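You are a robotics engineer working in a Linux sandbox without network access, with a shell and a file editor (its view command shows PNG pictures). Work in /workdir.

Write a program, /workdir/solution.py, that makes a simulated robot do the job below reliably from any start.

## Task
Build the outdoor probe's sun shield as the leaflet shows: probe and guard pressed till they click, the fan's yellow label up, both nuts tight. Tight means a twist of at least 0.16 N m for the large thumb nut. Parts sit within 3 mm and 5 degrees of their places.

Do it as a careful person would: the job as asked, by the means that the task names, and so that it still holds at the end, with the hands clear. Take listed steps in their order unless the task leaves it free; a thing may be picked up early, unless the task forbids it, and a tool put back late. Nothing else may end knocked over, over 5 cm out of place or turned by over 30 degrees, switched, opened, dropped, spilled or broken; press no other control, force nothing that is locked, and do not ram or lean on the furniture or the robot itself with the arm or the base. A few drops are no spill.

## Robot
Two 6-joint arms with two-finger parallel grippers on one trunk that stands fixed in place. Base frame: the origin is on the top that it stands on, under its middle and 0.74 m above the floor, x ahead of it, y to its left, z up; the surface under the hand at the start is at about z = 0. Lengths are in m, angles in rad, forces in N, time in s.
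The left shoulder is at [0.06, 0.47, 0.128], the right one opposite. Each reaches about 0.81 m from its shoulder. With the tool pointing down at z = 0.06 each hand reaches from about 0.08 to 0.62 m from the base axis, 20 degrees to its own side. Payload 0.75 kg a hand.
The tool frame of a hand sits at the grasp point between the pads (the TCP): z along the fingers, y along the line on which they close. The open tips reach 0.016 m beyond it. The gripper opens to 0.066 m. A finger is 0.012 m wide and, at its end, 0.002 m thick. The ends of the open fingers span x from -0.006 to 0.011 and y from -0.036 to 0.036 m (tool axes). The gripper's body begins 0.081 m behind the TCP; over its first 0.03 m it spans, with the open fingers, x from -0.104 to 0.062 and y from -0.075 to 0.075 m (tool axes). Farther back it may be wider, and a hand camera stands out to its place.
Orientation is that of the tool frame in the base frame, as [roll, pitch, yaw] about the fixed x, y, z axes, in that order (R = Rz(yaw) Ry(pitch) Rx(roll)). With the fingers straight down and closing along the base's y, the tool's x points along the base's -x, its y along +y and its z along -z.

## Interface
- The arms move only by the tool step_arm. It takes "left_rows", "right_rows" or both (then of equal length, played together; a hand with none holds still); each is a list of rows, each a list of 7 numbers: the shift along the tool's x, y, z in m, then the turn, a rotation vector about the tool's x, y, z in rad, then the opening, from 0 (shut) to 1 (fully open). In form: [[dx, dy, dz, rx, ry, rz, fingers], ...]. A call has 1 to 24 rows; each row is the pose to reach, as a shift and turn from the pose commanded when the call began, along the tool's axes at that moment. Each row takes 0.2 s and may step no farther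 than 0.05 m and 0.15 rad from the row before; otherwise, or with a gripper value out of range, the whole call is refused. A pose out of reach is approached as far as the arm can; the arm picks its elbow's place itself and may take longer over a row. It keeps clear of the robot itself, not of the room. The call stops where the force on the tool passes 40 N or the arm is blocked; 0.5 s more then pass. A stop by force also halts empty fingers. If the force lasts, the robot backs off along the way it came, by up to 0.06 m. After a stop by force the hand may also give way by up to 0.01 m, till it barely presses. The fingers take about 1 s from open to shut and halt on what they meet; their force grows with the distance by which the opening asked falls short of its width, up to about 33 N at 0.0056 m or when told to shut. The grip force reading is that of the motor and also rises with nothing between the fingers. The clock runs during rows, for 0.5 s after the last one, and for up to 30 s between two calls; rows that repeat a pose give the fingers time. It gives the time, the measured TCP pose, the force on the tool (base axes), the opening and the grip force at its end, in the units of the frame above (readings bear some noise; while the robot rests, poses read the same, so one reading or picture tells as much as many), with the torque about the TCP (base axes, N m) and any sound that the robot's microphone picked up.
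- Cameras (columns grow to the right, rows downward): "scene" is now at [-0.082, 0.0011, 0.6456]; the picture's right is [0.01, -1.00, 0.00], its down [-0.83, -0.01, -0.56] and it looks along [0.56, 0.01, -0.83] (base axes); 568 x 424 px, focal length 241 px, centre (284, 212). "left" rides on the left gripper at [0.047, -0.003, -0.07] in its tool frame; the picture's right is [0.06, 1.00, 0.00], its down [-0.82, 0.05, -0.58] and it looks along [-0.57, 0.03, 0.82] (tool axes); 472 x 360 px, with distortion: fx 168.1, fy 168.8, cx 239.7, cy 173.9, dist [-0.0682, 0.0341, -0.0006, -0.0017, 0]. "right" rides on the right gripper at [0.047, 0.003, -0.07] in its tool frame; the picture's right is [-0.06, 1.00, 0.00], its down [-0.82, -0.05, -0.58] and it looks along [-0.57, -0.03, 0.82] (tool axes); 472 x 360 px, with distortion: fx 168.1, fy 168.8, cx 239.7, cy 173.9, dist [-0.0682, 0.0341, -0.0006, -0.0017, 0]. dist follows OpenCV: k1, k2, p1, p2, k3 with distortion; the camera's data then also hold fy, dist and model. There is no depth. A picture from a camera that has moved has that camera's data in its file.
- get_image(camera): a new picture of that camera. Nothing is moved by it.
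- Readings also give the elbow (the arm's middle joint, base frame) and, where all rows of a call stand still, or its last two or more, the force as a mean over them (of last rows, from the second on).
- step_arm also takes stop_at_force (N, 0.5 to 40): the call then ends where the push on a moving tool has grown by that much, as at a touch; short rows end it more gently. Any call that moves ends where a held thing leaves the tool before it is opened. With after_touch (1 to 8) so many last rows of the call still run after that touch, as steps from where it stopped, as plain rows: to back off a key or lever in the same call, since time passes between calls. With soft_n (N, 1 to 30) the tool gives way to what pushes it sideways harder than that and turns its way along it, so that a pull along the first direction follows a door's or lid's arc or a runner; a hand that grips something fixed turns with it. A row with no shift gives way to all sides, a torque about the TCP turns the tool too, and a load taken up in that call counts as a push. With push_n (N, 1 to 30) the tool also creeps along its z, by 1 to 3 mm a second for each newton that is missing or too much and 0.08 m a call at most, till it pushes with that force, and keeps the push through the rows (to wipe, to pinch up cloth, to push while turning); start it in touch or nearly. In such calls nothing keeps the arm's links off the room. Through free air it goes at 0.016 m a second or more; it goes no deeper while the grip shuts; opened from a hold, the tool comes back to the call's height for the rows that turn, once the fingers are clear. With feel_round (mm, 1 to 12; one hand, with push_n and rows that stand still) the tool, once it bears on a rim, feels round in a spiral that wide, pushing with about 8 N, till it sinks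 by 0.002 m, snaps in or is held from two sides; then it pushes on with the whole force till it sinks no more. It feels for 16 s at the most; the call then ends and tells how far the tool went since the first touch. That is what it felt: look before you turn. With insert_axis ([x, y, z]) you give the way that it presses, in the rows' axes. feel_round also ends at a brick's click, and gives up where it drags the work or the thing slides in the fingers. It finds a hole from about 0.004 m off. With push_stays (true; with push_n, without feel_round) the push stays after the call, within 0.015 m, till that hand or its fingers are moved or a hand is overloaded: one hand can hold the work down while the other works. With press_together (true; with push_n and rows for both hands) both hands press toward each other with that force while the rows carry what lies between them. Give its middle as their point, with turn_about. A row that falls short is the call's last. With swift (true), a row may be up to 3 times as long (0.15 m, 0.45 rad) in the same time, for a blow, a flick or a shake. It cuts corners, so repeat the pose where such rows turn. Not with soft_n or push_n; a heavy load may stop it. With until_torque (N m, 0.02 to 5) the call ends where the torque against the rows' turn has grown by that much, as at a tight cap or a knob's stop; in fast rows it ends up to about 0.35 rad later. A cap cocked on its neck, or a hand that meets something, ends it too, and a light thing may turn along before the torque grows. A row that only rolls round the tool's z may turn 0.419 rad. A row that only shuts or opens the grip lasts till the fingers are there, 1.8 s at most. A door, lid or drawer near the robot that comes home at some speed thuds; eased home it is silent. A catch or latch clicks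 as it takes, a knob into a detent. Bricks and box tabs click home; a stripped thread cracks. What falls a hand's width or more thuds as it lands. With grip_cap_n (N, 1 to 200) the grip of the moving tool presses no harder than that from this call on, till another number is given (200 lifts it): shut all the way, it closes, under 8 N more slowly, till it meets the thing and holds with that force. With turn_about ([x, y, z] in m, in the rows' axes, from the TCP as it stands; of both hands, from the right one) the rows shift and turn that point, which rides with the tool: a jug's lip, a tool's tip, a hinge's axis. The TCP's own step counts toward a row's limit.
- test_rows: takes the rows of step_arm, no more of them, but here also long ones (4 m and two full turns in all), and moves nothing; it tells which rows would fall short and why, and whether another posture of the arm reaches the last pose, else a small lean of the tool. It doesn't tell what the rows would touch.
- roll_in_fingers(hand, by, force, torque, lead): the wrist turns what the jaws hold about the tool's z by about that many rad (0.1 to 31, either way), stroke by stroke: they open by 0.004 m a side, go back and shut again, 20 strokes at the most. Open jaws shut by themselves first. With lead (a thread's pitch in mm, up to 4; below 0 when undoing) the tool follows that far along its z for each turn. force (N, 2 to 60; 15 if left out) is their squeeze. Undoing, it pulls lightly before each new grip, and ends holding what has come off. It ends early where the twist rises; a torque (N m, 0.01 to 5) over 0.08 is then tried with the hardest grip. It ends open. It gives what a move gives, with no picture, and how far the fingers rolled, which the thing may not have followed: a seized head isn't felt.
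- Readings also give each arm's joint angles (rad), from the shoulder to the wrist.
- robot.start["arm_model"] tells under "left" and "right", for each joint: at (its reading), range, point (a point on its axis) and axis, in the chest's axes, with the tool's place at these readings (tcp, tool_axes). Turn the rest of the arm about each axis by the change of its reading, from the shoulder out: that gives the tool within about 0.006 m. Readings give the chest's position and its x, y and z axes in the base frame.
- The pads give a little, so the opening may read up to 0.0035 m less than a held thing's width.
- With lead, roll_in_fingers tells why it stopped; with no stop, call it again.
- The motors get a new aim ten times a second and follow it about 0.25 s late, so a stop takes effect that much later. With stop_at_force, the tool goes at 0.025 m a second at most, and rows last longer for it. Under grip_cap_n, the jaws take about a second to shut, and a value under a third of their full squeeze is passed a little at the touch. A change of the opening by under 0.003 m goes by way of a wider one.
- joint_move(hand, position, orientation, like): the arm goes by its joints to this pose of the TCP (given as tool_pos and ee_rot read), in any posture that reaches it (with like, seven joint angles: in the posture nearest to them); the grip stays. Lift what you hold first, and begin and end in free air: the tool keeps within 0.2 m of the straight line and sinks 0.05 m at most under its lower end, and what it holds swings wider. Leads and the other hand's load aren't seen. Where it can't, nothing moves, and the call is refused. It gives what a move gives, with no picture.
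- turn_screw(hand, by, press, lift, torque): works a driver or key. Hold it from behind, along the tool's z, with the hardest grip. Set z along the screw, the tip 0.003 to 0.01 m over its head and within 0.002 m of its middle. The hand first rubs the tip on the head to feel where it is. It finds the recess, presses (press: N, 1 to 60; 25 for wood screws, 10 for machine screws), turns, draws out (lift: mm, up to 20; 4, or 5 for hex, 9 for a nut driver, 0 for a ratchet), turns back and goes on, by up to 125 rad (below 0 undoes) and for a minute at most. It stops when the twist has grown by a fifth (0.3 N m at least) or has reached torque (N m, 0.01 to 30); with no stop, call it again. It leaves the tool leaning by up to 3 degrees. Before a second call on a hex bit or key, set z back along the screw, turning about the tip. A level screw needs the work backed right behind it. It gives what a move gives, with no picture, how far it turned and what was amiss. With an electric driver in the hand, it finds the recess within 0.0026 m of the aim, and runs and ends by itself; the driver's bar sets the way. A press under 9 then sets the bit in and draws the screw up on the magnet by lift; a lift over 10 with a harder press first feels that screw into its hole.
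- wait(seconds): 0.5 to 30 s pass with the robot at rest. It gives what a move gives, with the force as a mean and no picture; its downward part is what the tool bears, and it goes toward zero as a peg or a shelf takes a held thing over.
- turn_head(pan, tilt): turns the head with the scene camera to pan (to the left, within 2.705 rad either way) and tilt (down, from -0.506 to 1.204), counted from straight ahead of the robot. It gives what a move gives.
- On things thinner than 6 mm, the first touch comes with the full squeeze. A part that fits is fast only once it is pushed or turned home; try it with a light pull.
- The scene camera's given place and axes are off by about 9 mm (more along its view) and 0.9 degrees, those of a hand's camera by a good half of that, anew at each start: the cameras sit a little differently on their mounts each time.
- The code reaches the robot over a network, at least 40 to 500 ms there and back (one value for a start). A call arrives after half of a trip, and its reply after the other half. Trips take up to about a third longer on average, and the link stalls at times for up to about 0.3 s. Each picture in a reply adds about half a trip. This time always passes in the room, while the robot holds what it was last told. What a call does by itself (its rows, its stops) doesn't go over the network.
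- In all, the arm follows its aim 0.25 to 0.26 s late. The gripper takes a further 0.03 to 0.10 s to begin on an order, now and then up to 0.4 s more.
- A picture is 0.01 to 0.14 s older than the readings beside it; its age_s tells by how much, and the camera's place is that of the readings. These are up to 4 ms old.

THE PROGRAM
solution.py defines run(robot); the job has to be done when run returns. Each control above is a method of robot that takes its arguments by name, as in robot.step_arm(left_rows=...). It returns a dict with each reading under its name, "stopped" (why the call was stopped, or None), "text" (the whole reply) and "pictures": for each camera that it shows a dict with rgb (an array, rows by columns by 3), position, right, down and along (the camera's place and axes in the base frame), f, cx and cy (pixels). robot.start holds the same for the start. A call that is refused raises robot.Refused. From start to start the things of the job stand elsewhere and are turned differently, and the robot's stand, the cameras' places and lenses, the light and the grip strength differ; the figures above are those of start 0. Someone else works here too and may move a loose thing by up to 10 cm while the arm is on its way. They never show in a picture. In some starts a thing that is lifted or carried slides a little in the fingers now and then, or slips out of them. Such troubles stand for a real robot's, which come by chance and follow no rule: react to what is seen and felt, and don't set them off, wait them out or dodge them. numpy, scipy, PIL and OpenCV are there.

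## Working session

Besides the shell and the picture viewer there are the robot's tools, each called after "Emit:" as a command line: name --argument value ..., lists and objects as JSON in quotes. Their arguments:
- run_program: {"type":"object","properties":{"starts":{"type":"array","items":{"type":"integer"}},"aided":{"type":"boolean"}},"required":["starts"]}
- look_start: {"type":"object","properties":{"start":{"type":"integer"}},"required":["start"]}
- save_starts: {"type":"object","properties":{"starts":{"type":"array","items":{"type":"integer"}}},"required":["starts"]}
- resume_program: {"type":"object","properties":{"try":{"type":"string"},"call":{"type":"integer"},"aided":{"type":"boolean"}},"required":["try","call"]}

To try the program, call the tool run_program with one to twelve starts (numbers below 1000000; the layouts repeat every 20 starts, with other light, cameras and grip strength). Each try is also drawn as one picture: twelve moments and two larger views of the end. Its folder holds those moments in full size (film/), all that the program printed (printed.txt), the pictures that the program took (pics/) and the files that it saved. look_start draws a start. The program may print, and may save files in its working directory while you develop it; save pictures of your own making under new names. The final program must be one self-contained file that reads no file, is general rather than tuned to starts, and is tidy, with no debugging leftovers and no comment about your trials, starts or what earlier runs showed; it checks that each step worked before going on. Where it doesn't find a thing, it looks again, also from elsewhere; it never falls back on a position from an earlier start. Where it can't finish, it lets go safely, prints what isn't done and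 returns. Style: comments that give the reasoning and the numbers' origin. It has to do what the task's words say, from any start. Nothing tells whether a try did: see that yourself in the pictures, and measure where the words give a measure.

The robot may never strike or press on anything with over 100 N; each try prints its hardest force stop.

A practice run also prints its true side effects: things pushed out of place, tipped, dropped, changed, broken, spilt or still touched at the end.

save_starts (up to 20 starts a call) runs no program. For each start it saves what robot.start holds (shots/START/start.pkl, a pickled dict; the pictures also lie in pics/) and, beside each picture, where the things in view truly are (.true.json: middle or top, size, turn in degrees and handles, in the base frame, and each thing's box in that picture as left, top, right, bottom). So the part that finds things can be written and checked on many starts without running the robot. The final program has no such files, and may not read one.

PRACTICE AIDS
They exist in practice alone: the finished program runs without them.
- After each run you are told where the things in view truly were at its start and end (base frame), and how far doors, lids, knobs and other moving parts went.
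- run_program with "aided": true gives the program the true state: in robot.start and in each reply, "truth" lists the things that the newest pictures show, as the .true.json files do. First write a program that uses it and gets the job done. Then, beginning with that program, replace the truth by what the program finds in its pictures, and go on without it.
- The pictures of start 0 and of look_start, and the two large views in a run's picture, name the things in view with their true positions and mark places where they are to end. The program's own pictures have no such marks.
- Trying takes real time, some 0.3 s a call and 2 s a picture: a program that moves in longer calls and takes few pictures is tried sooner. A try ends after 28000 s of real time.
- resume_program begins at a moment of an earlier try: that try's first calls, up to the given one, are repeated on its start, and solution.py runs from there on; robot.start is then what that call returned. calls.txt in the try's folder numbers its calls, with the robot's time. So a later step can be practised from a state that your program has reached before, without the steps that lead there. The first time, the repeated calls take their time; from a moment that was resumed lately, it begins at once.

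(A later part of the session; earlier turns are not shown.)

```bash
cd /workdir; cat src/70_handling.py src/80_building.py
```

```text
# ----------------------------------------------------------------------------
# Taking parts up and setting them down
# ----------------------------------------------------------------------------

PLAY = 11 * MM  # how much wider than a part the fingers come down round it
HOVER = 22 * MM  # how far above a part's top they stop for a look
# Leaning farther, the hand's body would meet the table; from one end to the other is a quarter turn.
ANY_LEAN = np.array([30, 20, 40, 10, 0, 50, -20, -30, -40]) * DEG
ON_EDGE = 66 * DEG  # a ring that is let go at this tilt falls right way up


def column(T, lowest, highest):
    """Poses straight above this one, about a centimetre apart."""
    return [shifted(T, UP * height) for height in np.linspace(lowest, highest, 2 + int((highest - lowest) / 0.012))]


def ways_to_hold(hold, place, period):
    """The tool's poses that bring a held part to this place, however it is turned about its axis."""
    return [turn @ inverse(hold) for turn in turned(place, 2 * np.pi, period or 15 * DEG)]


class Grasp:
    """Fingertips round one of a part's grips; the hand is turned from the part's yaw, and leans.

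    It also rolls to meet a tipped part squarely. One that lies on its side may be taken by its ends.
    """

    def __init__(self, part, grip, turn, lean):
        self.part, self.turn, self.lean = part, turn, lean
        slant = np.arcsin(min(1.0, abs(hand_rotation(self.heading)[:, 1] @ part.pose[:3, 2])))
        self.endwise, self.roll = slant > 45 * DEG, min(slant, np.pi / 2 - slant)
        self.width, self.grip = (part.kind.height, (0.0, part.kind.height / 2)) if self.endwise else (part.kind.width, grip)

    @property
    def heading(self):
        return yaw_of(self.part.pose) + self.turn

    @property
    def pose(self):
        hand, axis = hand_rotation(self.heading, self.lean), self.part.pose[:3, 2]
        along = axis * (axis @ hand[:, 1])
        closing = unit(along if self.endwise else hand[:, 1] - along)
        hand = rot_exp(unit(np.cross(hand[:, 1], closing)) * self.roll) @ hand
        return pose(self.part.position + closing * self.grip[0] + axis * self.grip[1] - hand @ PINCH, hand)

    def hold_from(self, tool):
        """The part's pose in the tool's axes, once the jaws have centred it and squared it up."""
        hold, grip = inverse(tool) @ self.part.pose, apply(inverse(self.part.pose) @ self.pose, PINCH)
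        squared = unit(hold[:3, 2] * ((0, 1, 0) if self.endwise else (1, 0, 1)))
        turn = rot_exp(np.cross(hold[:3, 2], squared)) @ hold[:3, :3]
        return pose(apply(hold, grip) * (1, 0, 1) - turn @ grip, turn)

    def doubt(self):
        """What counts against it, in the measure of Room.ease; endless if the part itself is in the way."""
        kind = self.part.kind
        if self.roll > (35 if kind in PLATES else 25) * DEG:
            return np.inf
        from_above = -self.pose[:3, 2] @ self.part.pose[:3, 2]
        if kind in PLATES and (abs(from_above) if kind is RING else from_above) < 0.6:
            return np.inf
        failures = sum(abs(wrap(self.heading - heading, np.pi)) < 20 * DEG for heading in self.part.failed)
        aslant = np.arccos(min(1.0, abs(from_above))) * (kind in (RING, DECK))
        second_best = 0.012 if self.endwise else 2 * (self.grip[1] - kind.grips[0, 1])
        return 0.02 * failures + 0.05 * (aslant + self.roll) + second_best


class Handler(Surveyor):
    def carry(self, arm, goal):
        try:
            self.go(arm, goal)
        finally:
            self.check_load(arm)

    def check_load(self, arm):
        if arm.opening < 0.6 * arm.width:
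            part = arm.load
            part.pose = arm.pose @ arm.hold
            self.room.lose(part)
            self.let_go(arm, arm.width + 6 * MM, 0.02)  # the fingers may have shut on a rod instead
            raise Setback(f"the {part.kind.name} has slipped out of the fingers")

    def best_grasp(self, arm, part, leans, suits=lambda hold: True):
        """The roomiest grasp whose hold suits what is to come, or None."""
        points, hover, options = self.room.obstacles(but=part), part.hull()[:, 2].max() + HOVER, []
        for rank, lean in enumerate(leans):
            for grip in part.kind.grips:
                for turn in np.arange(0, 2 * np.pi, part.square_on or 15 * DEG):
                    grasp = Grasp(part, grip, turn, lean)
                    if grasp.doubt() < np.inf:
                        way = column(grasp.pose, 0, hover - apply(grasp.pose, PINCH)[2])
                        ease = self.room.ease(arm, points, way, grasp.width + PLAY)
                        options += [] if ease is None else [(ease - 3 * MM * rank - grasp.doubt(), grasp)]
        unsuited = []
        for _, grasp in sorted(options, key=lambda option: -option[0]):
            hold = grasp.hold_from(grasp.pose)
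            telling = hold if part.kind.period else hold[:, 2:]  # how a round part is turned makes no odds
            if not any(np.allclose(telling, other, atol=MM) for other in unsuited) and suits(hold):
                return grasp
            unsuited.append(telling)
        return None

    def locate(self, part, view):
        """Measure a loose part from close by; gives whether it is still there."""
        kind, spread = part.kind, [3 * MM, 3 * MM, 0.4 * MM, FIXED, FIXED, 0.1 if part.kind.period or part.tipped else FIXED]
        share, place = settle([view], kind.shape, [search([view], kind.shape, [part.pose], 8 * MM)[1]], spread)
        if kind in PLATES:  # from afar its rod holes may have been mistaken
            share, place = settle([view], kind.shape, [place, search([view], kind.shape, turned(place, np.pi, DEG))[1]], spread)
            place = min(turned(place, 2 * np.pi, np.pi), key=lambda turn: apart(turn, part.pose)[1])
        # On the wood the guard shows faintly; less will do once a part was examined from three sides.
        if share < (0.3 if part.examined else 0.55):
            return False
        part.pose = place
        return True

    def examine(self, arm, part):
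        """Look at a part's place from three sides: it may have been moved, or lean, or have fallen over."""
        room, points, views = self.room, self.room.obstacles(), []
        for heading in arm.bearing(part.middle) + np.array([-70, 0, 70]) * DEG:
            for height in part.middle[2] + np.array([0.06, 0.1, 0.14, 0.18]):
                goal = arm.raised(pinching(part.middle, heading, 20 * DEG), height)
                if room.gaps(points, column(goal, 0, 0.1), WIDEST).min() > 0.015 and room.forearm_clear(arm, points, goal):
                    arm.fingers = WIDEST
                    self.go(arm, goal)
                    views.append(arm.look())
                    break
        room.lose(part)
        if len(part.failed) >= 3:  # perhaps something else was mistaken for it
            room.clutter.append(part.middle)
            part.failed = part.failed[-1:]
        elif self.seek(part, views):
            part.examined, room.disturbed = True, False

    def take(self, arm, grasp):
        part, kind, planned = grasp.part, grasp.part.kind, grasp.pose
        part.failed.append(grasp.heading)  # till it has worked
        hover, points = arm.raised(planned, part.hull()[:, 2].max() + HOVER), self.room.obstacles(but=part)
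        # Wide open, as far as there is room, the fingers hide least.
        arm.fingers = max(np.linspace(WIDEST, grasp.width + PLAY, 5),
                          key=lambda opening: min(self.room.gaps(points, column(hover, 0, 0.13), opening)[0], 8 * MM))
        self.go(arm, hover)
        if not self.locate(part, arm.look()):
            self.examine(arm, part)
            raise Setback(f"the {kind.name} is not as it was")
        if apart(planned, grasp.pose)[1] > 15 * DEG:
            raise Setback(f"the {kind.name} is turned otherwise than it seemed")
        arm.fingers = grasp.width + PLAY
        if arm.sink_to(grasp.pose) or length(arm.miss(grasp.pose)) < 2 * MM:
            arm.grip(0)
        if part.gap_to(self.room.stack.position) < FOOT_RADIUS + 5 * MM:
            self.room.stack.measured = False
        if not -4 * MM < arm.opening - grasp.width < 2 * MM:  # the pads give by up to 3.5 mm
            self.let_go(arm, grasp.width + PLAY, kind.height + 0.01)
            self.examine(arm, part)
            raise Setback(f"the fingers do not get hold of the {kind.name}")
        arm.load, arm.width, arm.hold = part, grasp.width, grasp.hold_from(arm.pose)
        self.room.loose.remove(part)

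    def measure_hold(self, arm, view):
        """See how the load sits in the fingers, then hide it in the view. Gives whether it showed."""
        def fitted(looseness, reaches):
            swing = Body(np.eye(4), looseness * np.array([0.6 * MM, 0.5 * MM, 2 * MM, droop, 0.08, 0.04]))
            sighting = Sighting(view, kind.shape, lambda: inverse(arm.mount.pose) @ plumb @ swing.pose @ hold, [swing.change])
            return fit([sighting], [swing.change], reaches), plumb @ swing.pose @ hold

        # What slides in the fingers stays between them, goes mostly up or down, and swings about their tips.
        plumb = pose(PINCH, rot_y(np.arctan2(-arm.goal[2, 0], -arm.goal[2, 2])))
        kind, hold, droop = arm.load.kind, inverse(plumb) @ arm.hold, 0.05 if arm.load.kind in PLATES else 0.02
        firm, slid = fitted(1, (3, 2, 1.5, 1.5)), fitted(2, (16, 12, 9, 6, 4, 3, 2, 1.5))
        share, hold = slid if slid[0] > firm[0] + 0.08 else firm
        if share > 0.4:
            arm.hold = hold
        view.hide(Part(kind, inverse(arm.mount.pose) @ arm.hold).hull())
        return share > 0.4

    def let_go(self, arm, opening, away, toward=UP):
        """Open, and draw the fingers straight away, slowly at first."""
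        arm.load = None
        arm.grip(opening)
        clear = shifted(arm.goal, toward * 0.012)
        arm.play(arm.line(arm.goal, clear, 4 * MM) + arm.line(clear, arm.raised(shifted(arm.goal, toward * away)), 0.015))

    def free_places(self, kind, tilt):
        """Level places with room round them, from which the left hand can take such a part by its upper end."""
        room, points = self.room, self.room.obstacles()
        radius = max(kind.radius, kind.height / 2 * np.sin(tilt))
        spots = np.array([spot for spot in TABLE[::5, ::5][self.open_table[::5, ::5]]
                          if abs(room.inside_rim(spot)) > radius + 0.012 and spot[0] > 0.1])
        gaps = KDTree(points[:, :2]).query(spots[:, :2])[0] - radius
        awkward = sum(np.maximum(length((spots - shoulder)[:, :2]) - 0.5, 0) for shoulder in SHOULDER.values())
        awkward += 2 * np.maximum(0.18 - length(spots), 0)  # close to the trunk
        tried, places = [], []
        for k in np.argsort(0.15 * awkward - np.minimum(gaps, 0.045)):
            if gaps[k] > 0.008 and len(tried) < 12 and all(length(spots[k] - spot) > 0.04 for spot in tried):
                tried.append(spots[k])
                for ground in turned(room.on_ground(spots[k]), 2 * np.pi if tilt else kind.square_on, (30 if tilt else 15) * DEG):
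                    part = Part(kind, ground @ kind.resting(tilt))
                    if tilt == ON_EDGE or self.best_grasp(self.left, part, [ANY_LEAN.max()] if tilt else kind.leans[:1],
                                                          lambda hold: hold[2, 2] < -0.6):
                        places.append(part.pose)
        return places

    def choices_of_places(self, kind):
        """Upright if it can be; else a quarter turn from that, so that the next hold gets it there."""
        yield self.free_places(kind, 0.0)
        yield self.free_places(kind, ON_EDGE if kind in PLATES else np.pi / 2)

    def best_way_down(self, arm, kind, hold, places):
        """The tool's pose that puts a part so held on the first of these places that it can."""
        points, opening = self.room.obstacles(), (kind.height if abs(hold[1, 2]) > 0.7 else kind.width) + PLAY
        for place in places:
            goals = [goal for goal in ways_to_hold(hold, place, Part(kind, place).square_on)
                     if goal[2, 2] < -0.2 and abs(goal[2, 1]) < 0.35]
            eases = [(self.room.ease(arm, points, column(goal, 0, 0.04), opening) or 0) - 0.02 * abs(goal[2, 1])
                     for goal in goals]
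            if max(eases, default=0) > 0.025:
                return goals[np.argmax(eases)]
        return None

    def set_down(self, arm, places):
        room, kind = self.room, arm.load.kind
        goal = self.best_way_down(arm, kind, arm.hold, places)
        if goal is None:
            raise Setback(f"there is no room to set the {kind.name} down")
        place = goal @ arm.hold
        self.carry(arm, shifted(goal, UP * 0.025))
        self.measure_hold(arm, arm.look())
        point, truer = arm.hold[:3, 3], place @ inverse(arm.hold)
        if room.ease(arm, room.obstacles(), column(truer, 0, 0.025), arm.width + PLAY) is not None:
            goal = truer
        goal = shifted(goal, place[:3, 3] - apply(goal, point))
        arm.sink_to(goal, point, 0.4 * MM)
        self.check_load(arm)
        if arm.miss(goal, point)[2] > 8 * MM:
            arm.rise(0.02)
            room.furniture, room.disturbed = np.vstack([room.furniture, place[:3, 3]]), True
            raise Setback(f"something is in the way of the {kind.name}")
        place = shifted(place, arm.miss(goal, point) * (1, 1, 0))
        if kind in PLATES and tilt_of(place) > 45 * DEG:  # it falls toward the hand, and off the fingers as they go
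            self.let_go(arm, arm.width + 6 * MM, 0.1, -arm.goal[:3, 2])
            place = room.on_ground(place[:3, 3] - 0.035 * unit(place[:3, 2] * (1, 1, 0)))
        else:
            self.let_go(arm, arm.width + PLAY, kind.height + 0.01)
        room.loose.append(Part(kind, place))
        return room.loose[-1]

    def move_nearer(self, parts):
        """Put one of these parts where and how the left hand can take it better; gives that one."""
        kind = parts[0].kind
        for places in self.choices_of_places(kind):
            for part in parts:
                for arm in sorted(self.arms, key=lambda arm: length(part.position - SHOULDER[arm.side])):
                    grasp = self.best_grasp(arm, part, ANY_LEAN,
                                            lambda hold: self.best_way_down(arm, kind, hold, places) is not None)
                    if grasp:
                        self.take(arm, grasp)
                        return self.set_down(arm, places)
        self.room.clutter.append(parts[0].middle)  # perhaps something else was mistaken for it
        self.room.lose(parts[0])
        raise Setback(f"no hand can take the {kind.name}")

    def free_hands(self):
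        for arm in self.arms:
            if arm.load:
                self.check_load(arm)
                for places in self.choices_of_places(arm.load.kind):
                    if self.best_way_down(arm, arm.load.kind, arm.hold, places) is not None:
                        break
                self.set_down(arm, places)


# ----------------------------------------------------------------------------
# Putting the parts on
# ----------------------------------------------------------------------------

# Where a part does not go on at once, these offsets (mm, away from the shoulder and across) are tried.
NUDGES = ((-0.4, 0, 0), (-1.4, 0, 0), (0.6, 0, 0), (-0.4, 1.2, 0), (-0.4, -1.2, 0))


class Builder(Handler):
    def best_way_on(self, kind, rod, hold):
        """The seat, turned as suits the left hand best, and how far above it that has to let go."""
        stack, points, options = self.room.stack, self.room.obstacles(), []
        seat, entry = stack.seat_of(kind, rod)
        for short in np.arange(0, 21, 5) * MM if kind in (RING, SHORT, LONG) else [0]:
            for goal in ways_to_hold(hold, stack.pose @ seat, kind.period):
                ease = self.room.ease(self.left, points, column(goal, short, entry + 15 * MM), kind.width + 6 * MM)
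                if ease is not None:
                    options.append((ease - short / 3, inverse(stack.pose) @ goal @ hold, short))
        return max(options, key=lambda option: option[0])[1:] if options else None

    def fetch(self, kind, rod):
        """End with such a part in the left hand; one that it cannot take well is first moved."""
        stack = self.room.stack
        parts = sorted((part for part in self.room.loose if part.kind is kind),
                       key=lambda part: length(part.position - SHOULDER["left"]) + len(part.failed))
        if not parts:
            raise Setback(f"no {kind.name} is found")
        parts = [part for part in parts if part.gap_to(stack.position) < FOOT_RADIUS] or parts  # one in the way goes first
        for _ in range(4):
            for part in parts:
                if not part.tipped:
                    grasp = self.best_grasp(self.left, part, kind.leans, lambda hold: self.best_way_on(kind, rod, hold))
                    if grasp:
                        return self.take(self.left, grasp)
            parts = [self.move_nearer(parts)]
            if not stack.measured:
                self.look_at_stack()
        raise Setback(f"the left hand cannot take the {kind.name}")

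    def guide_offset(self, view, kind, rod):
        """How far the tip that a part has to go over shows from where the stack as a whole puts it."""
        stack = self.room.stack
        if kind is GUARD:  # the probe's plug has some play in its socket
            plug = pose(-5.5 * MM * UP)
            _, socket = settle([view], lambda eye: moved(seated_probe_shape(eye - plug[:3, 3]), plug),
                               [shifted(stack.pose, UP * SOCKET_TOP)], [0.4 * MM, 0.4 * MM, 0.3 * MM, 0.05, 0.05, FIXED],
                               (5, 3, 2, 1.5))
            return (apply(socket @ plug, UP * PROBE.height) - stack.position) * (1, 1, 0)
        if kind in ON_RODS:
            share, place = settle([view], lambda eye: rod_shape(eye, RODS[rod], max(stack.levels[rod] + 2 * MM, ROD_TOP - 0.021)),
                              [stack.pose], [MM, MM, 0.3 * MM, FIXED, FIXED, FIXED], (2.5, 2, 1.5))
            return (place[:3, 3] - stack.position) * (1, 1, 0) * (share > 0.65)
        return np.zeros(3)

    def start_on(self, kind, rod):
        """Bring the held part a few millimetres onto its guide. Gives its seat and where to let go."""
        arm, stack = self.left, self.room.stack
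        entry = stack.seat_of(kind, rod)[1]
        for nudge in NUDGES:
            way = self.best_way_on(kind, rod, arm.hold)
            if way is None:
                break
            seat, short = way
            self.carry(arm, arm.raised(shifted(stack.pose @ seat @ inverse(arm.hold), UP * (entry + HOVER + (kind is NUT) * 0.018))))
            view = arm.look()
            if not self.measure_hold(arm, view):
                break
            if kind not in PLATES:  # a plate hides the stack
                self.measure_stack(view)
            offset = self.guide_offset(view, kind, rod) + rot_z(arm.bearing(stack.position)) @ nudge * MM
            goal, point = shifted(stack.pose @ seat @ inverse(arm.hold), offset + UP * entry), arm.hold[:3, 3]
            arm.sink_to(shifted(goal, 2 * MM * UP), point)
            arm.sink_to(shifted(goal, -5 * MM * UP), point, 2 * MM, steer=0)
            self.check_load(arm)
            miss = arm.miss(goal, point)  # the probe meets its catch early
            if "snap" in arm.heard or miss[2] < (-0.8 if kind is PROBE else -2.5) * MM and length(miss[:2]) < 3 * MM:
                return seat, short
            arm.trim[2] = 0
            arm.rise(0.02)
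        raise Setback(f"the {kind.name} does not go on")

    def click_home(self, goal, point):
        arm = self.left
        if "snap" not in arm.heard:
            arm.sink_to(shifted(goal, 3 * MM * UP), point, 1.5 * MM, steer=0)
        for newtons in (6, 9, 12, 16, 20, 25):
            if "snap" not in arm.heard:
                arm.press(newtons, point)
        arm.press(0)
        return "snap" in arm.heard

    def lower_home(self, goal, point):
        """A hole may catch where a rod's thread ends, 13 mm down; past that the way is smooth."""
        arm = self.left
        past_thread = arm.miss(goal, point)[2] - 14 * MM
        for height, within in [(past_thread, 2.5 * MM)] * int(past_thread > 0.01) + [(0, MM)]:
            if arm.miss(goal, point)[2] > height + 0.02:
                arm.slide(shifted(goal, UP * (height + 8 * MM)), 6 * MM)
            for wiggles in range(5):
                if wiggles:
                    arm.wiggle(point)
                arm.sink_to(shifted(goal, UP * height), point, within, steer=0)
                self.check_load(arm)
                if arm.miss(goal, point)[2] < height + (6 if arm.load.kind is FAN else 2.5) * MM:
                    break
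            else:
                return False
        return True

    def put_on(self, kind, rod):
        arm, stack = self.left, self.room.stack
        arm.heard, stack.measured = "", False
        seat, short = self.start_on(kind, rod)
        goal, point = shifted(stack.pose @ seat @ inverse(arm.hold), UP * short), arm.hold[:3, 3]
        if not (self.click_home if kind in (PROBE, GUARD) else self.lower_home)(goal, point):
            arm.rise(stack.seat_of(kind, rod)[1] - short - arm.miss(goal, point)[2] + 0.02, 4 * MM)
            raise Setback(f"the {kind.name} does not go home")
        if kind is ROOF:  # it comes to rest just where the threads end
            arm.wiggle(point)
        self.let_go(arm, kind.width + 6 * MM, max(ROD_TOP + 0.02 - apply(arm.pose, PINCH)[2], 0.02))
        stack.fitted.append(Part(kind, seat))

    def sits_well(self, view, part):
        stack = self.room.stack
        def shape(eye):
            edges = part.kind.shape(eye)
            for rod in apply(inverse(part.pose), np.c_[RODS, (ROD_TOP, ROD_TOP)]):
                edges = clear_of(edges, eye, 4 * MM, -1, rod[2], rod[:2])
            return edges
        tilt = 0.05 if part.kind.period else 0.01
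        share, place = settle([view], shape, [stack.pose @ part.pose], [0.5 * MM, 0.5 * MM, 2 * MM, tilt, tilt, 0.02], (5, 3, 2, 1.5))
        return share > 0.45 and abs(place[2, 3] - stack.position[2] - part.position[2]) < 3 * MM and tilt_of(place) < 5 * DEG

    def check_seat(self):
        """A click has told that a part is home; any other must show in its place, from one side or another."""
        stack, part = self.room.stack, self.room.stack.fitted[-1]
        for aside in (0.0, 0.5, -0.5):
            view = self.look_at_stack(aside)
            if part.kind in (PROBE, GUARD) or self.sits_well(view, part):
                return
        stack.fitted.remove(part)
        self.room.lose(Part(part.kind, stack.pose @ part.pose))
        raise Setback(f"the {part.kind.name} does not sit in its place")

    def fallen_home(self, kind, rod):
        """A part that slipped out over the rods may have run down into its place by itself."""
        room, seat = self.room, self.room.stack.seat_of(kind, rod)[0]
        for part in room.loose:
            off = inverse(room.stack.pose @ seat) @ part.pose
            if (part.kind is kind and kind not in (PROBE, GUARD) and length(off[:3, 3]) < 3 * MM and not part.tipped
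                    and (not kind.period or abs(wrap(yaw_of(off), kind.period)) < 5 * DEG)):
                room.loose.remove(part)
                room.stack.fitted.append(Part(kind, seat))
                return True
        return False

    def fit_part(self, kind, rod):
        room = self.room
        if not (room.stack.measured or room.disturbed):
            self.look_at_stack()
        if room.disturbed or not room.stack.measured or all(part.kind is not kind for part in room.loose):
            self.look_again()
        if not self.fallen_home(kind, rod):
            self.fetch(kind, rod)
            self.put_on(kind, rod)
            self.check_seat()
```

```bash
cd /workdir; cat dev/x_trace.py dev/x_util.py dev/rec.py dev/x_drop.py dev/seek.py tools/dev.sh tools/build.sh tools/odd.sh; cat dev/lib.py dev/ed.py
```

```text
# ---- development trace: wraps the program, changes nothing in it ----
_T=open('trace.txt','w')
def tr(*a,nl=False): _T.write(('\n' if nl else ' ')+' '.join(map(str,a))); _T.flush()
def _wrap(owner,name):
    def deco(f):
        old=owner[name] if isinstance(owner,dict) else getattr(owner,name)
        def new(*a,**k): return f(old,*a,**k)
        if isinstance(owner,dict): owner[name]=new
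        else: setattr(owner,name,new)
    return deco
@_wrap(globals(),'settle')
def _(old,views,shape,guesses,*a,**k):
    s,p=old(views,shape,guesses,*a,**k); c=sys._getframe(2).f_code.co_name; d=(p-guesses[0])[:3,3]*1e3
    tr({'locate':'loc','measure_stack':'stk','guide_offset':'tip','sits_well':'sit'}.get(c,c)+'%.0f'%(100*s)+(fmt(d,0) if length(d)>1.5 else '')+('t%.0f'%(tilt_of(p)/DEG) if tilt_of(p)>1.5*DEG else '')); return s,p
@_wrap(Handler,'measure_hold')
def _(old,b,arm,view):
    h=arm.hold; s=old(b,arm,view); d=(arm.hold-h)[:3,3]*1e3; t=apart(h,arm.hold)[1]/DEG
    tr('hold%.0f'%(100*s)+(fmt(d,0) if length(d)>1.5 else '')+('t%.0f'%t if t>3 else '')); return s
@_wrap(Arm,'look')
def _(old,a):
    a.robot.note(sys._getframe(2).f_code.co_name,kind=a.load and NAME[a.load.kind],hold=a.hold,stack=JOB.room.stack and JOB.room.stack.pose,left=len(JOB.todo)); return old(a)
@_wrap(Arm,'sink_to')
def _(old,a,goal,point=PINCH,*x,**k):
    ok=old(a,goal,point,*x,**k); m=rot_z(-a.bearing(goal[:3,3]))@a.miss(goal,point)*1e3
    tr(('v' if ok else 'BLOCK F%.0f'%a.force[2])+(fmt(m) if not ok or length(m[:2])>1.2 or m[2]<-2.5 else '')); return ok
@_wrap(Arm,'wiggle')
def _(old,a,p): z=apply(a.pose,p)[2]; old(a,p); tr('wig%.1f'%((apply(a.pose,p)[2]-z)*1e3))
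@_wrap(Arm,'press')
def _(old,a,n,*x): old(a,n,*x); tr('p%d'%n)
@_wrap(Arm,'anchor')
def _(old,a): T=a.pose; old(a); tr('anc%.0f'%(apart(T,a.pose)[0]*1e3)+'!'*a.adrift)
@_wrap(Arm,'roll')
def _(old,a,q,*x,**k):
    g=a.goal; ok=old(a,q,*x,**k)
    if q>-2.84: tr(('S%.0f'%(length(a.miss(g,PINCH*UP)[:2])*1e3)+('' if ok else '@%.1f'%a.joints[5])) if k else 'r%.0f/%.0f'%((a.told-a.joints)[5]*1e3,100*a.reply['left_ft_torque'][2]))
    return ok
@_wrap(Arm,'note')
def _(old,a,o):
    old(a,o); e=extra(o)
    if o.get('stopped') or 'heard' in e: tr('<#%d %s>'%(a.robot.n,'tq' if 'the torque' in e and 'heard' not in e else re.sub(r'stops so far.*?\| |\(the readings.*','',e)[:110]))
    if 'stops so far: 2' in e and 'passed its limit' in e: raise RuntimeError('dev abort')
@_wrap(Handler,'take')
def _(old,b,a,g): tr('[%s%.0f#%d'%(a.side[0].upper(),g.lean/DEG,b.robot.n)); old(b,a,g); tr('o%.1f]'%(a.opening*1e3))
@_wrap(Handler,'set_down')
def _(old,b,*x): tr('down'); old(b,*x)
@_wrap(Surveyor,'make_out')
def _(old,b,s,v,k):
    old(b,s,v,k); tr('SURVEY#%d %d/%d'%(b.robot.n,len(b.room.loose),len(k)))
    b.nsurvey=getattr(b,'nsurvey',0)+(len(b.room.loose)<len(k))
    if b.nsurvey>1: raise RuntimeError('dev abort')
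    for a in b.arms: a.of_fingers=[]; b.robot.note('cal',side=a.side,errors=a.errors.value,mount=a.mount.change.value)
def truly(b,p):
    s=b.room.stack; c=apply(s.pose@p.pose,(0,0,p.kind.height/2)); t=near(b.robot,NAME[p.kind],c); f=near(b.robot,'shield foot',c)
    if t and f: tr('TRUE'+rel(t,c+(f['centre']-s.position)*(1,1,0))+('y%.0f'%(wrap((t['yaw']-f['yaw'])*DEG,p.kind.period)/DEG) if p.kind.period else ''))
@_wrap(Builder,'check_seat')
def _(old,b): tr('|#%d'%b.robot.n); ok=old(b); tr('ok' if ok else 'NOTSEATED'); truly(b,b.room.stack.fitted[-1]); return ok
@_wrap(Tightener,'at_nut')
def _(old,b,nut,w):
    tr('   ',w.__name__,'#%d'%b.robot.n,nl=True); r=old(b,nut,w); tr(r)
    if b.robot.truth: b.left.look(); truly(b,nut)
    return r
@_wrap(Job,'step')
def _(old,b):
    checkpoint(b,len(STEPS)-len(b.todo)); tr(len(STEPS)-len(b.todo),b.todo[0][0].name[:9],'#%d'%b.robot.n,nl=True); old(b)
_say=print
def print(*a): tr('**',*a,'**'); _say(*a)
def run(robot):
    global JOB
    JOB,_=restore(robot)
    if JOB is None: JOB=Job(robot)
    JOB.build(); print('sim %.0f s, %d calls'%(JOB.left.reply['time_s'],robot.n))

import pickle,glob,os,re,sys
NAME={SHORT:'short spacer',LONG:'long spacer',PROBE:'long probe',GUARD:'sintered probe guard',NUT:'large thumb nut',RING:'louvre ring',DECK:'fan deck',ROOF:'shield roof',FAN:'small fan'}
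KIND={v:k for k,v in NAME.items()}
def fmt(v,d=1): return '('+' '.join('%.*f'%(d,x) for x in np.ravel(v))+')'
def extra(o): return ' | '.join(l for l in o['text'].split('\n') if not re.match('left_|right_|chest|head|time|left joints allow|right joints allow',l))
def near(robot,name,p):
    c=[t for t in robot.truth or [] if t['name']==name]
    return min(c,key=lambda t:length(np.subtract(t['centre'],p))) if c else None
def rel(t,p): return 'none' if t is None else fmt((np.subtract(t['centre'],p))*1e3)+'T%d'%t['tilt']
class _P(pickle.Pickler):
    def persistent_id(s,o):
        if isinstance(o,Kind): return 'K'+NAME[o]
        if type(o).__name__=='_Rec': return 'R'
        if isinstance(o,View): return 'V'
        if isinstance(o,type) and globals().get(o.__name__) is o and o is not Rotation: return 'C'+o.__name__
def checkpoint(b,tag):
    r=b.robot; o=r.wait(seconds=0.5)
    with open('ck_%.1f_%.4f_%d_%s.pkl'%(o['time_s'],o['left_tool_pos'][0],r.n,tag),'wb') as f: _P(f).dump((b,tag))
def restore(robot):
    o=robot.start
    if o['time_s']==0: return None,None
    class U(pickle.Unpickler):
        def persistent_load(s,p): return robot if p=='R' else None if p=='V' else KIND[p[1:]] if p[0]=='K' else globals()[p[1:]]
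    c=min(sorted(glob.glob('/workdir/runs/*/ck_*.pkl'))[::-1],key=lambda f:abs(float(f.split('ck_')[1].split('_')[0])-o['time_s'])+1000*abs(float(f.split('ck_')[1].split('_')[1])-o['left_tool_pos'][0]))
    print('restored',c[14:],o['time_s'],o['left_tool_pos'][0]); b,tag=U(open(c,'rb')).load()
    for a in (b.left,b.right): robot.note('cal',side=a.side,errors=a.errors.value,mount=a.mount.change.value)
    return b,tag


# ---- development recorder ----
import pickle as _pk, time as _tm, traceback as _tb
np.set_printoptions(precision=4, suppress=True, linewidth=200)
class _Rec:
    def __init__(s, robot):
        s._r = robot; s.start = robot.start; s.Refused = robot.Refused; s.n = 0; s.truth = robot.start.get('truth')
        s._f = open('log.pkl', 'wb'); s._put('start', {}, robot.start)
    def _put(s, name, kw, o):
        o = dict(o); o['pictures'] = {k: {**v, 'rgb': cv2.imencode('.png', v['rgb'])[1]} for k, v in o.get('pictures', {}).items()}
        _pk.dump((name, kw, o), s._f); s._f.flush()
    def note(s, tag, **kw): _pk.dump(('note', dict(kw, tag=tag), {}), s._f); s._f.flush()
    def __getattr__(s, name):
        f = getattr(s._r, name)
        def call(**kw):
            o = f(**kw); s.n += 1; s._put(name, kw, o); s.truth = o.get('truth', s.truth); return o
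        return call
_run = run
def run(robot):
    global REC
    REC = _Rec(robot); t = _tm.time()
    try: _run(REC)
    except Exception as e: print('CRASH', repr(e), [(f.name, f.lineno) for f in _tb.extract_tb(e.__traceback__)[1:]])
    finally: print('real %.0f s cpu %.0f s' % (_tm.time() - t, _tm.process_time()))

# experiment: let parts fall out at a random row of their carry
import random
class Dropped(Exception): pass
def run(robot):
    global JOB
    b=JOB=Job(robot); b.survey([k for k,_ in STEPS]); b.look_at_stack(); checkpoint(b,'a')
    rnd=random.Random(int(robot.start['left_tool_pos'][0]*1e4)); plain=robot.step_arm; state={}
    def step_arm(**kw):
        s='left' if 'left_rows' in kw else 'right'; a=getattr(b,s); rows=kw[s+'_rows']
        if a.load and len(rows)>5:
            k=min(state['row'],len(rows)-1) if len(rows)<24 else state['row']
            if k<len(rows):
                rows=[r[:6]+[r[6] if i<k-1 else (a.load.kind.width+5*MM)/WIDEST] for i,r in enumerate(rows[:k+2])]
                a.note(plain(**{s+'_rows':rows})); a.aim_at_reading(); a.fingers=WIDEST; state['k']=k; raise Dropped
            state['row']-=len(rows)
        return plain(**kw)
    robot.step_arm=step_arm
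    for kind in (PROBE,GUARD,SHORT,LONG,NUT,FAN,SHORT,NUT,LONG,rnd.choice((DECK,ROOF)),RING):
        state['row']=rnd.randint(5,27); tr(kind.name,nl=True)
        try: b.fetch(kind,0); b.put_on(kind,0)
        except Dropped:
            a=b.left if b.left.load else b.right; p=apply(a.pose@a.hold,UP*kind.height/2); a.load=None
            before=[t['centre'] for t in robot.truth if t['name']==NAME[kind]]
            b.look_from_head(); known=[q.position for q in b.room.loose if q.kind is kind]+state.setdefault(kind,[])
            c=[t for t in robot.truth if t['name']==NAME[kind] and all(length((t['centre']-k)[:2])>.008 for k in known)]
            tr('DROP',a.side[0],state['k'],fmt(p*1e3,0),'->',[(fmt((t['centre']-p*(1,1,0))*1e3,0),t['tilt'],'s%.0f'%(length((t['centre']-b.room.stack.position)[:2])*1e3)) for t in c])
            state[kind]+=[np.array(t['centre']) for t in c]
        except Setback as e: print(e); break
    robot.step_arm=plain; checkpoint(b,'b')
    b.look_from_head(); b.look_round(b.right,0); b.look_round(b.left,0); b.look_at_stack()
# offline: seek each displaced part of run 029 in the final survey
exec(open('/workdir/dev/lib.py').read())
_m=match_fallen; M=[]
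def match_fallen(*a): r=_m(*a); M.extend(r); return r
for run in sys.argv[1:]:
    old=load_ck(run+'/ck_*_a.pkl'); L=lg.load(run)
    class R: start=L[0][2]
    b=Builder(R); room=b.room; V=views(run)[-17:]
    T=[]
    for n,k,o in L[-60:]:
        for t in o.get('truth') or []:
            if t['name'] in KIND and not any(u['name']==t['name'] and length(np.subtract(u['centre'],t['centre']))<.006 for u in T): T.append(t)
    sp=[o['pictures']['scene'] for n,k,o in L if n=='get_image' and k['camera']=='scene'][-1]
    scene=View(sp,lambda:old.head.pose,[old.head.change])
    room.boards=old.room.boards; room.stack.pose=old.room.stack.pose; room.loose=[Part(p.kind,p.pose) for p in old.room.loose]
    b.open_table=ndimage.binary_erosion(old.open_table,iterations=3)&(length(TABLE) > 0.056) & ((TABLE[..., 0] > 0.23) | (abs(TABLE[..., 1]) < 0.37))
    room.clutter=[s for s in old.room.furniture[old.room.furniture[:,2]==15*MM] if room.inside_rim(s)>.005][::11]
    b.take_stock(scene,V)
    def tru(p): 
        c=[t for t in T if KIND[t['name']] is p.kind]
        return min(c,key=lambda t:length(t['centre']-p.middle)) if c else None
    def there(p): return tru(p) and length(tru(p)['centre']-p.middle)<.008
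    print('==',run,'kept wrongly',[p.kind.name for p in room.loose if not there(p)],'lost wrongly',[p.kind.name for p in room.lost if there(p)])
    for p in sorted(room.lost,key=lambda p:-p.kind.radius-.001*(p.kind is PROBE)):
        M.clear(); t0=time.process_time(); ok=b.seek(p,V,scene); t=tru(p)
        s=[m[0] for m in M if m[1] is p.pose]; rest=[m for m in M if length(Part(p.kind,m[1]).middle-p.middle)>.015 and not there(Part(p.kind,m[1]))]; f=max(rest,key=lambda m:m[0])
        print('%-12s %2.0fs'%(p.kind.name,time.process_time()-t0),ok and '%.2f'%s[0],fmt(p.middle*1e3,0),'t%.0f'%(tilt_of(p.pose)/DEG),'true',rel(t,p.middle),'| false %.2f'%f[0],fmt(f[1][:3,3]*1e3,0),flush=True)
#!/bin/bash
/workdir/tools/build.sh dev/x_util.py dev/x_trace.py "$@"
#!/bin/bash
# build.sh [extra files...] : src + extras (+ recorder if any extra is given)
cd /workdir; if [ $# -gt 0 ]; then cat src/*.py "$@" dev/rec.py > solution.py; else cat src/*.py > solution.py; fi; python -m py_compile solution.py && wc -l solution.py
#!/bin/bash
# odd.sh run... : trace lines with something unusual
for r in "$@"; do echo "== $(basename $r)"; sed -E 's/(down hold[^ ]*( [^ ]*\)[^ ]*)?) BLOCK F[0-9]*\([^)]*\)/\1 _/g; s/<#[0-9]* heard: snap>/snap/; s/ v\b( v\b)+ / v /g; s/Setback: //' $r/trace.txt | grep -E "${PAT:-\*\*|NOTSEAT|<#[0-9]* [^t]}" | awk '{k=$0; gsub(/[0-9]/,"",k); if(k!=p) print; p=k}' | cut -c1-${W:-420}; done
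import sys,pickle,glob,os,time; sys.path.insert(0,'/workdir/dev'); import lg
for f in sorted(glob.glob('/workdir/src/*.py')): exec(compile(open(f).read(),f,'exec'))
np.set_printoptions(precision=1,suppress=True,linewidth=220,formatter={'float':lambda x:'%5.1f'%x})
def fmt(v,d=1): return '('+' '.join('%.*f'%(d,x) for x in np.ravel(v))+')'
def views(run):
    """hand views of a logged run, placed with the calibration noted in it"""
    L=lg.load(run)
    class R: start=L[0][2]
    A={s:Arm(R,s) for s in MOUNT}; V=[]; note={}; n=0
    for name,kw,o in L[1:]:
        if name=='note':
            if kw['tag']=='cal': A[kw['side']].errors.value=kw['errors'].copy(); A[kw['side']].mount.change.value=kw['mount'].copy()
            else: note=kw
            continue
        n+=1
        if 'left_tool_pos' in o:
            for a in A.values(): a.note(o)
        if name=='get_image' and kw['camera'] in A:
            a=A[kw['camera']]; v=a.view_of(o['pictures'][a.side]); v.arm=a; v.note=note; v.tag=note.get('tag'); v.truth=o.get('truth'); v.n=n; v.run=run; v.tool=a.pose; V.append(v); note={}
    return V
def tile(ims,cols,out='/workdir/v/a.png'):
    h=max(i.shape[0] for i in ims); w=max(i.shape[1] for i in ims); M=np.zeros((-(-len(ims)//cols)*h,cols*w,3),np.uint8)
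    for k,i in enumerate(ims): M[k//cols*h:k//cols*h+i.shape[0],k%cols*w:k%cols*w+i.shape[1]]=i
    cv2.imwrite(out,M)
def crop(v,c,half,s,pts=(),label='',gamma=.7,rot=True):
    hx,hy=(half,half) if np.isscalar(half) else half
    d=-1 if rot else 1; Mx=np.array([[d*s,0,s*hx-d*s*c[0]],[0,d*s,s*hy-d*s*c[1]]],float)
    im=cv2.warpAffine((255*(v.rgb[...,::-1]/255)**gamma).astype(np.uint8),Mx,(int(2*hx*s),int(2*hy*s)),flags=cv2.INTER_CUBIC)
    for P,col in zip(pts,[(0,0,255),(0,255,0),(255,0,0),(255,0,255)]*9):
        for p in np.reshape(P,(-1,2)):
            if np.all(abs(p)<5000): cv2.circle(im,tuple(np.round(Mx@np.r_[p,1]*8).astype(int).tolist()),8,col,-1,cv2.LINE_AA,3)
    cv2.putText(im,label,(2,11),0,.4,(0,0,255),1); return im
exec(open('/workdir/dev/x_util.py').read())
def load_ck(pat):
    class U(pickle.Unpickler):
        def persistent_load(s,p): return None if p in 'RV' else KIND[p[1:]] if p[0]=='K' else globals()[p[1:]]
    return U(open(sorted(glob.glob('/workdir/runs/'+pat))[-1],'rb')).load()[0]
import glob
def _p(p): return p if '/' in p else glob.glob('/workdir/src/%s_*.py'%p)[0]
def sub(p,a,b):
    p=_p(p); s=open(p).read(); assert a in s,(p,a); open(p,'w').write(s.replace(a,b))
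def cut(p,a,b,new):
    p=_p(p); s=open(p).read(); i=s.index(a); j=s.index(b,i) if b else len(s); open(p,'w').write(s[:i]+new+s[j:])
```

```bash
cd /workdir; tail -n +12 /tmp/o1; echo ---; tail -n +13 /tmp/o2; cat dev/sv.py; cat dev/lg.py; df -h /workdir | tail -1; ls runs | wc -l
```

```text
fan          43s 1.07 (172 -16 10) t0 true (-1.5 2.8 -0.0)T0 | false 0.33 (392 76 32)
thumb nut    56s 0.89 (320 -207 12) t0 true (-0.1 4.4 -0.1)T0 | false 0.66 (293 84 -0)
---
== 029_start146 kept wrongly [] lost wrongly ['louvre ring', 'long spacer']
louvre ring  33s 0.90 (206 52 22) t163 true (1.9 -3.6 -0.5)T163 | false 0.85 (109 -107 -0)
# replays the survey of a logged run offline: b,scene,views,truth = replay(run)
exec(open('/workdir/dev/lib.py').read())
def replay(run):
    L=lg.load(run)
    class R: start=L[0][2]
    b=Builder(R); A={a.side:a for a in b.arms}; V=[]; T=[]
    for name,kw,o in L:
        for t in o.get('truth') or []:
            if t['name'] in KIND and not any(u['name']==t['name'] and length(np.subtract(u['centre'],t['centre']))<.006 for u in T): T.append(t)
        if 'left_tool_pos' in o:
            for a in b.arms: a.note(o)
        if name=='get_image':
            c=kw['camera']; p=o['pictures'][c]
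            if c=='scene': sp=p
            elif A[c].opening<.03: A[c].measure_mount([V[-1],A[c].view_of(p)])
            else: V.append(A[c].view_of(p)); V[-1].arm=A[c]
            if len(V)==16: break
    for v in V: v.arm.hide_fingers(v)
    b.head=Body(pose(sp['position'],rot_exp(rot_log(np.c_[sp['right'],sp['down'],sp['along']]))),[.012]*3+[.9*DEG]*3)
    return b,View(sp,lambda:b.head.pose,[b.head.change]),V,T
def true_parts(b,T):
    P=[p for p in b.room.loose if p.kind in PLATES]+[b.room.stack]
    big=np.array([t['centre'][:2] for t in T if KIND[t['name']] in PLATES+(FOOT,)]); got=np.array([min(P,key=lambda p:length(p.position[:2]-x)).position[:2] for x in big])
    zb,zg=big@(1,1j),got@(1,1j); k=((zg-zg.mean())*np.conj(zb-zb.mean())).sum(); k/=abs(k); out=[]
    for t in T: z=(np.dot(t['centre'][:2],(1,1j))-zb.mean())*k+zg.mean(); out.append(Part(KIND[t['name']],upright(z.real,z.imag,t['foot_top_z'][0],t['yaw']*DEG+np.angle(k)))); out[-1].tilt=t['tilt']
    return out
G=[]
_g=guess_at
def guess_at(v,k,p): r=_g(v,k,p); G.append((*r,k)); return r
def report(run):
    G.clear()
    b,scene,V,T=replay(run); t=time.process_time(); b.make_out(scene,V,[k for k,_ in STEPS]); P=true_parts(b,T); bad=[]; E=[]; Y=[]
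    for p in P:
        c=[q for q in b.room.loose if q.kind is p.kind] if p.kind is not FOOT else [b.room.stack]
        q=min(c,key=lambda q:length(q.position-p.position)) if c else None
        if q is None or length(q.position-p.position)>.005: bad.append(p.kind.name+fmt(p.position*1e3,0)+(fmt((q.position-p.position)*1e3,0) if q else ''))
        else:
            E.append(length(q.position-p.position)*1e3)
            if p.kind.period: Y.append((abs(wrap(yaw_of(q.pose)-yaw_of(p.pose),p.kind.period))/DEG,p.kind.name))
    for q in b.room.loose: q.score=([g[0] for g in G if g[1] is q.pose]+[1])[0]
    low=min((q for q in b.room.loose if q.kind not in PLATES),key=lambda q:q.score)
    f=max((g for g in G if all(q.gap_to(g[1][:3,3])>g[2].radius/2 for q in b.room.loose)),key=lambda g:g[0])
    print(run[9:],'%.0fs'%(time.process_time()-t),len(P),len(b.room.loose)+1,len(b.room.boards),'err %.1f yaw %.0f %s'%(max(E),*max(Y)),'low',low.kind.name,'%.2f'%low.score,'false',f[2].name,'%.2f'%f[0],fmt(f[1][:2,3]*1e3,0),bad,[(p.kind.name,p.tilt) for p in P if p.tilt>2],flush=True)
    return b,scene,V,T
if __name__=='__main__' and sys.argv[0].endswith('sv.py'):
    import resource
    for r in sys.argv[1:]:
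        b=report(os.path.basename(r))[0]; b.robot=None
        for a in b.arms: a.robot=None; a.of_fingers=[]; a.reply=None
        _P(open('/workdir/runs/%s/room.pkl'%os.path.basename(r),'wb')).dump((b,0))
    print('rss',resource.getrusage(0).ru_maxrss//1024)
def cached(run):
    b,scene,V,T=replay(run); c=load_ck(run+'/room.pkl')
    for a,x in zip(b.arms,c.arms): a.errors.value=x.errors.value; a.mount.change.value=x.mount.change.value
    b.head.change.value=c.head.change.value; b.room=c.room; b.calibrated=True
    return b,scene,V,true_parts(b,T)
import pickle,cv2,glob
def load(run,decode=True):
    if not run.startswith(('/','.')): run=glob.glob('/workdir/runs/'+run)[0]
    f=open(run+'/log.pkl','rb'); out=[]
    while True:
        try: n,kw,o=pickle.load(f)
        except Exception: break
        if decode:
            for p in o.get('pictures',{}).values(): p['rgb']=cv2.imdecode(p['rgb'],1)
        out.append((n,kw,o))
    return out
/dev/vda        252G  4.4G   77G   6% /
89
```

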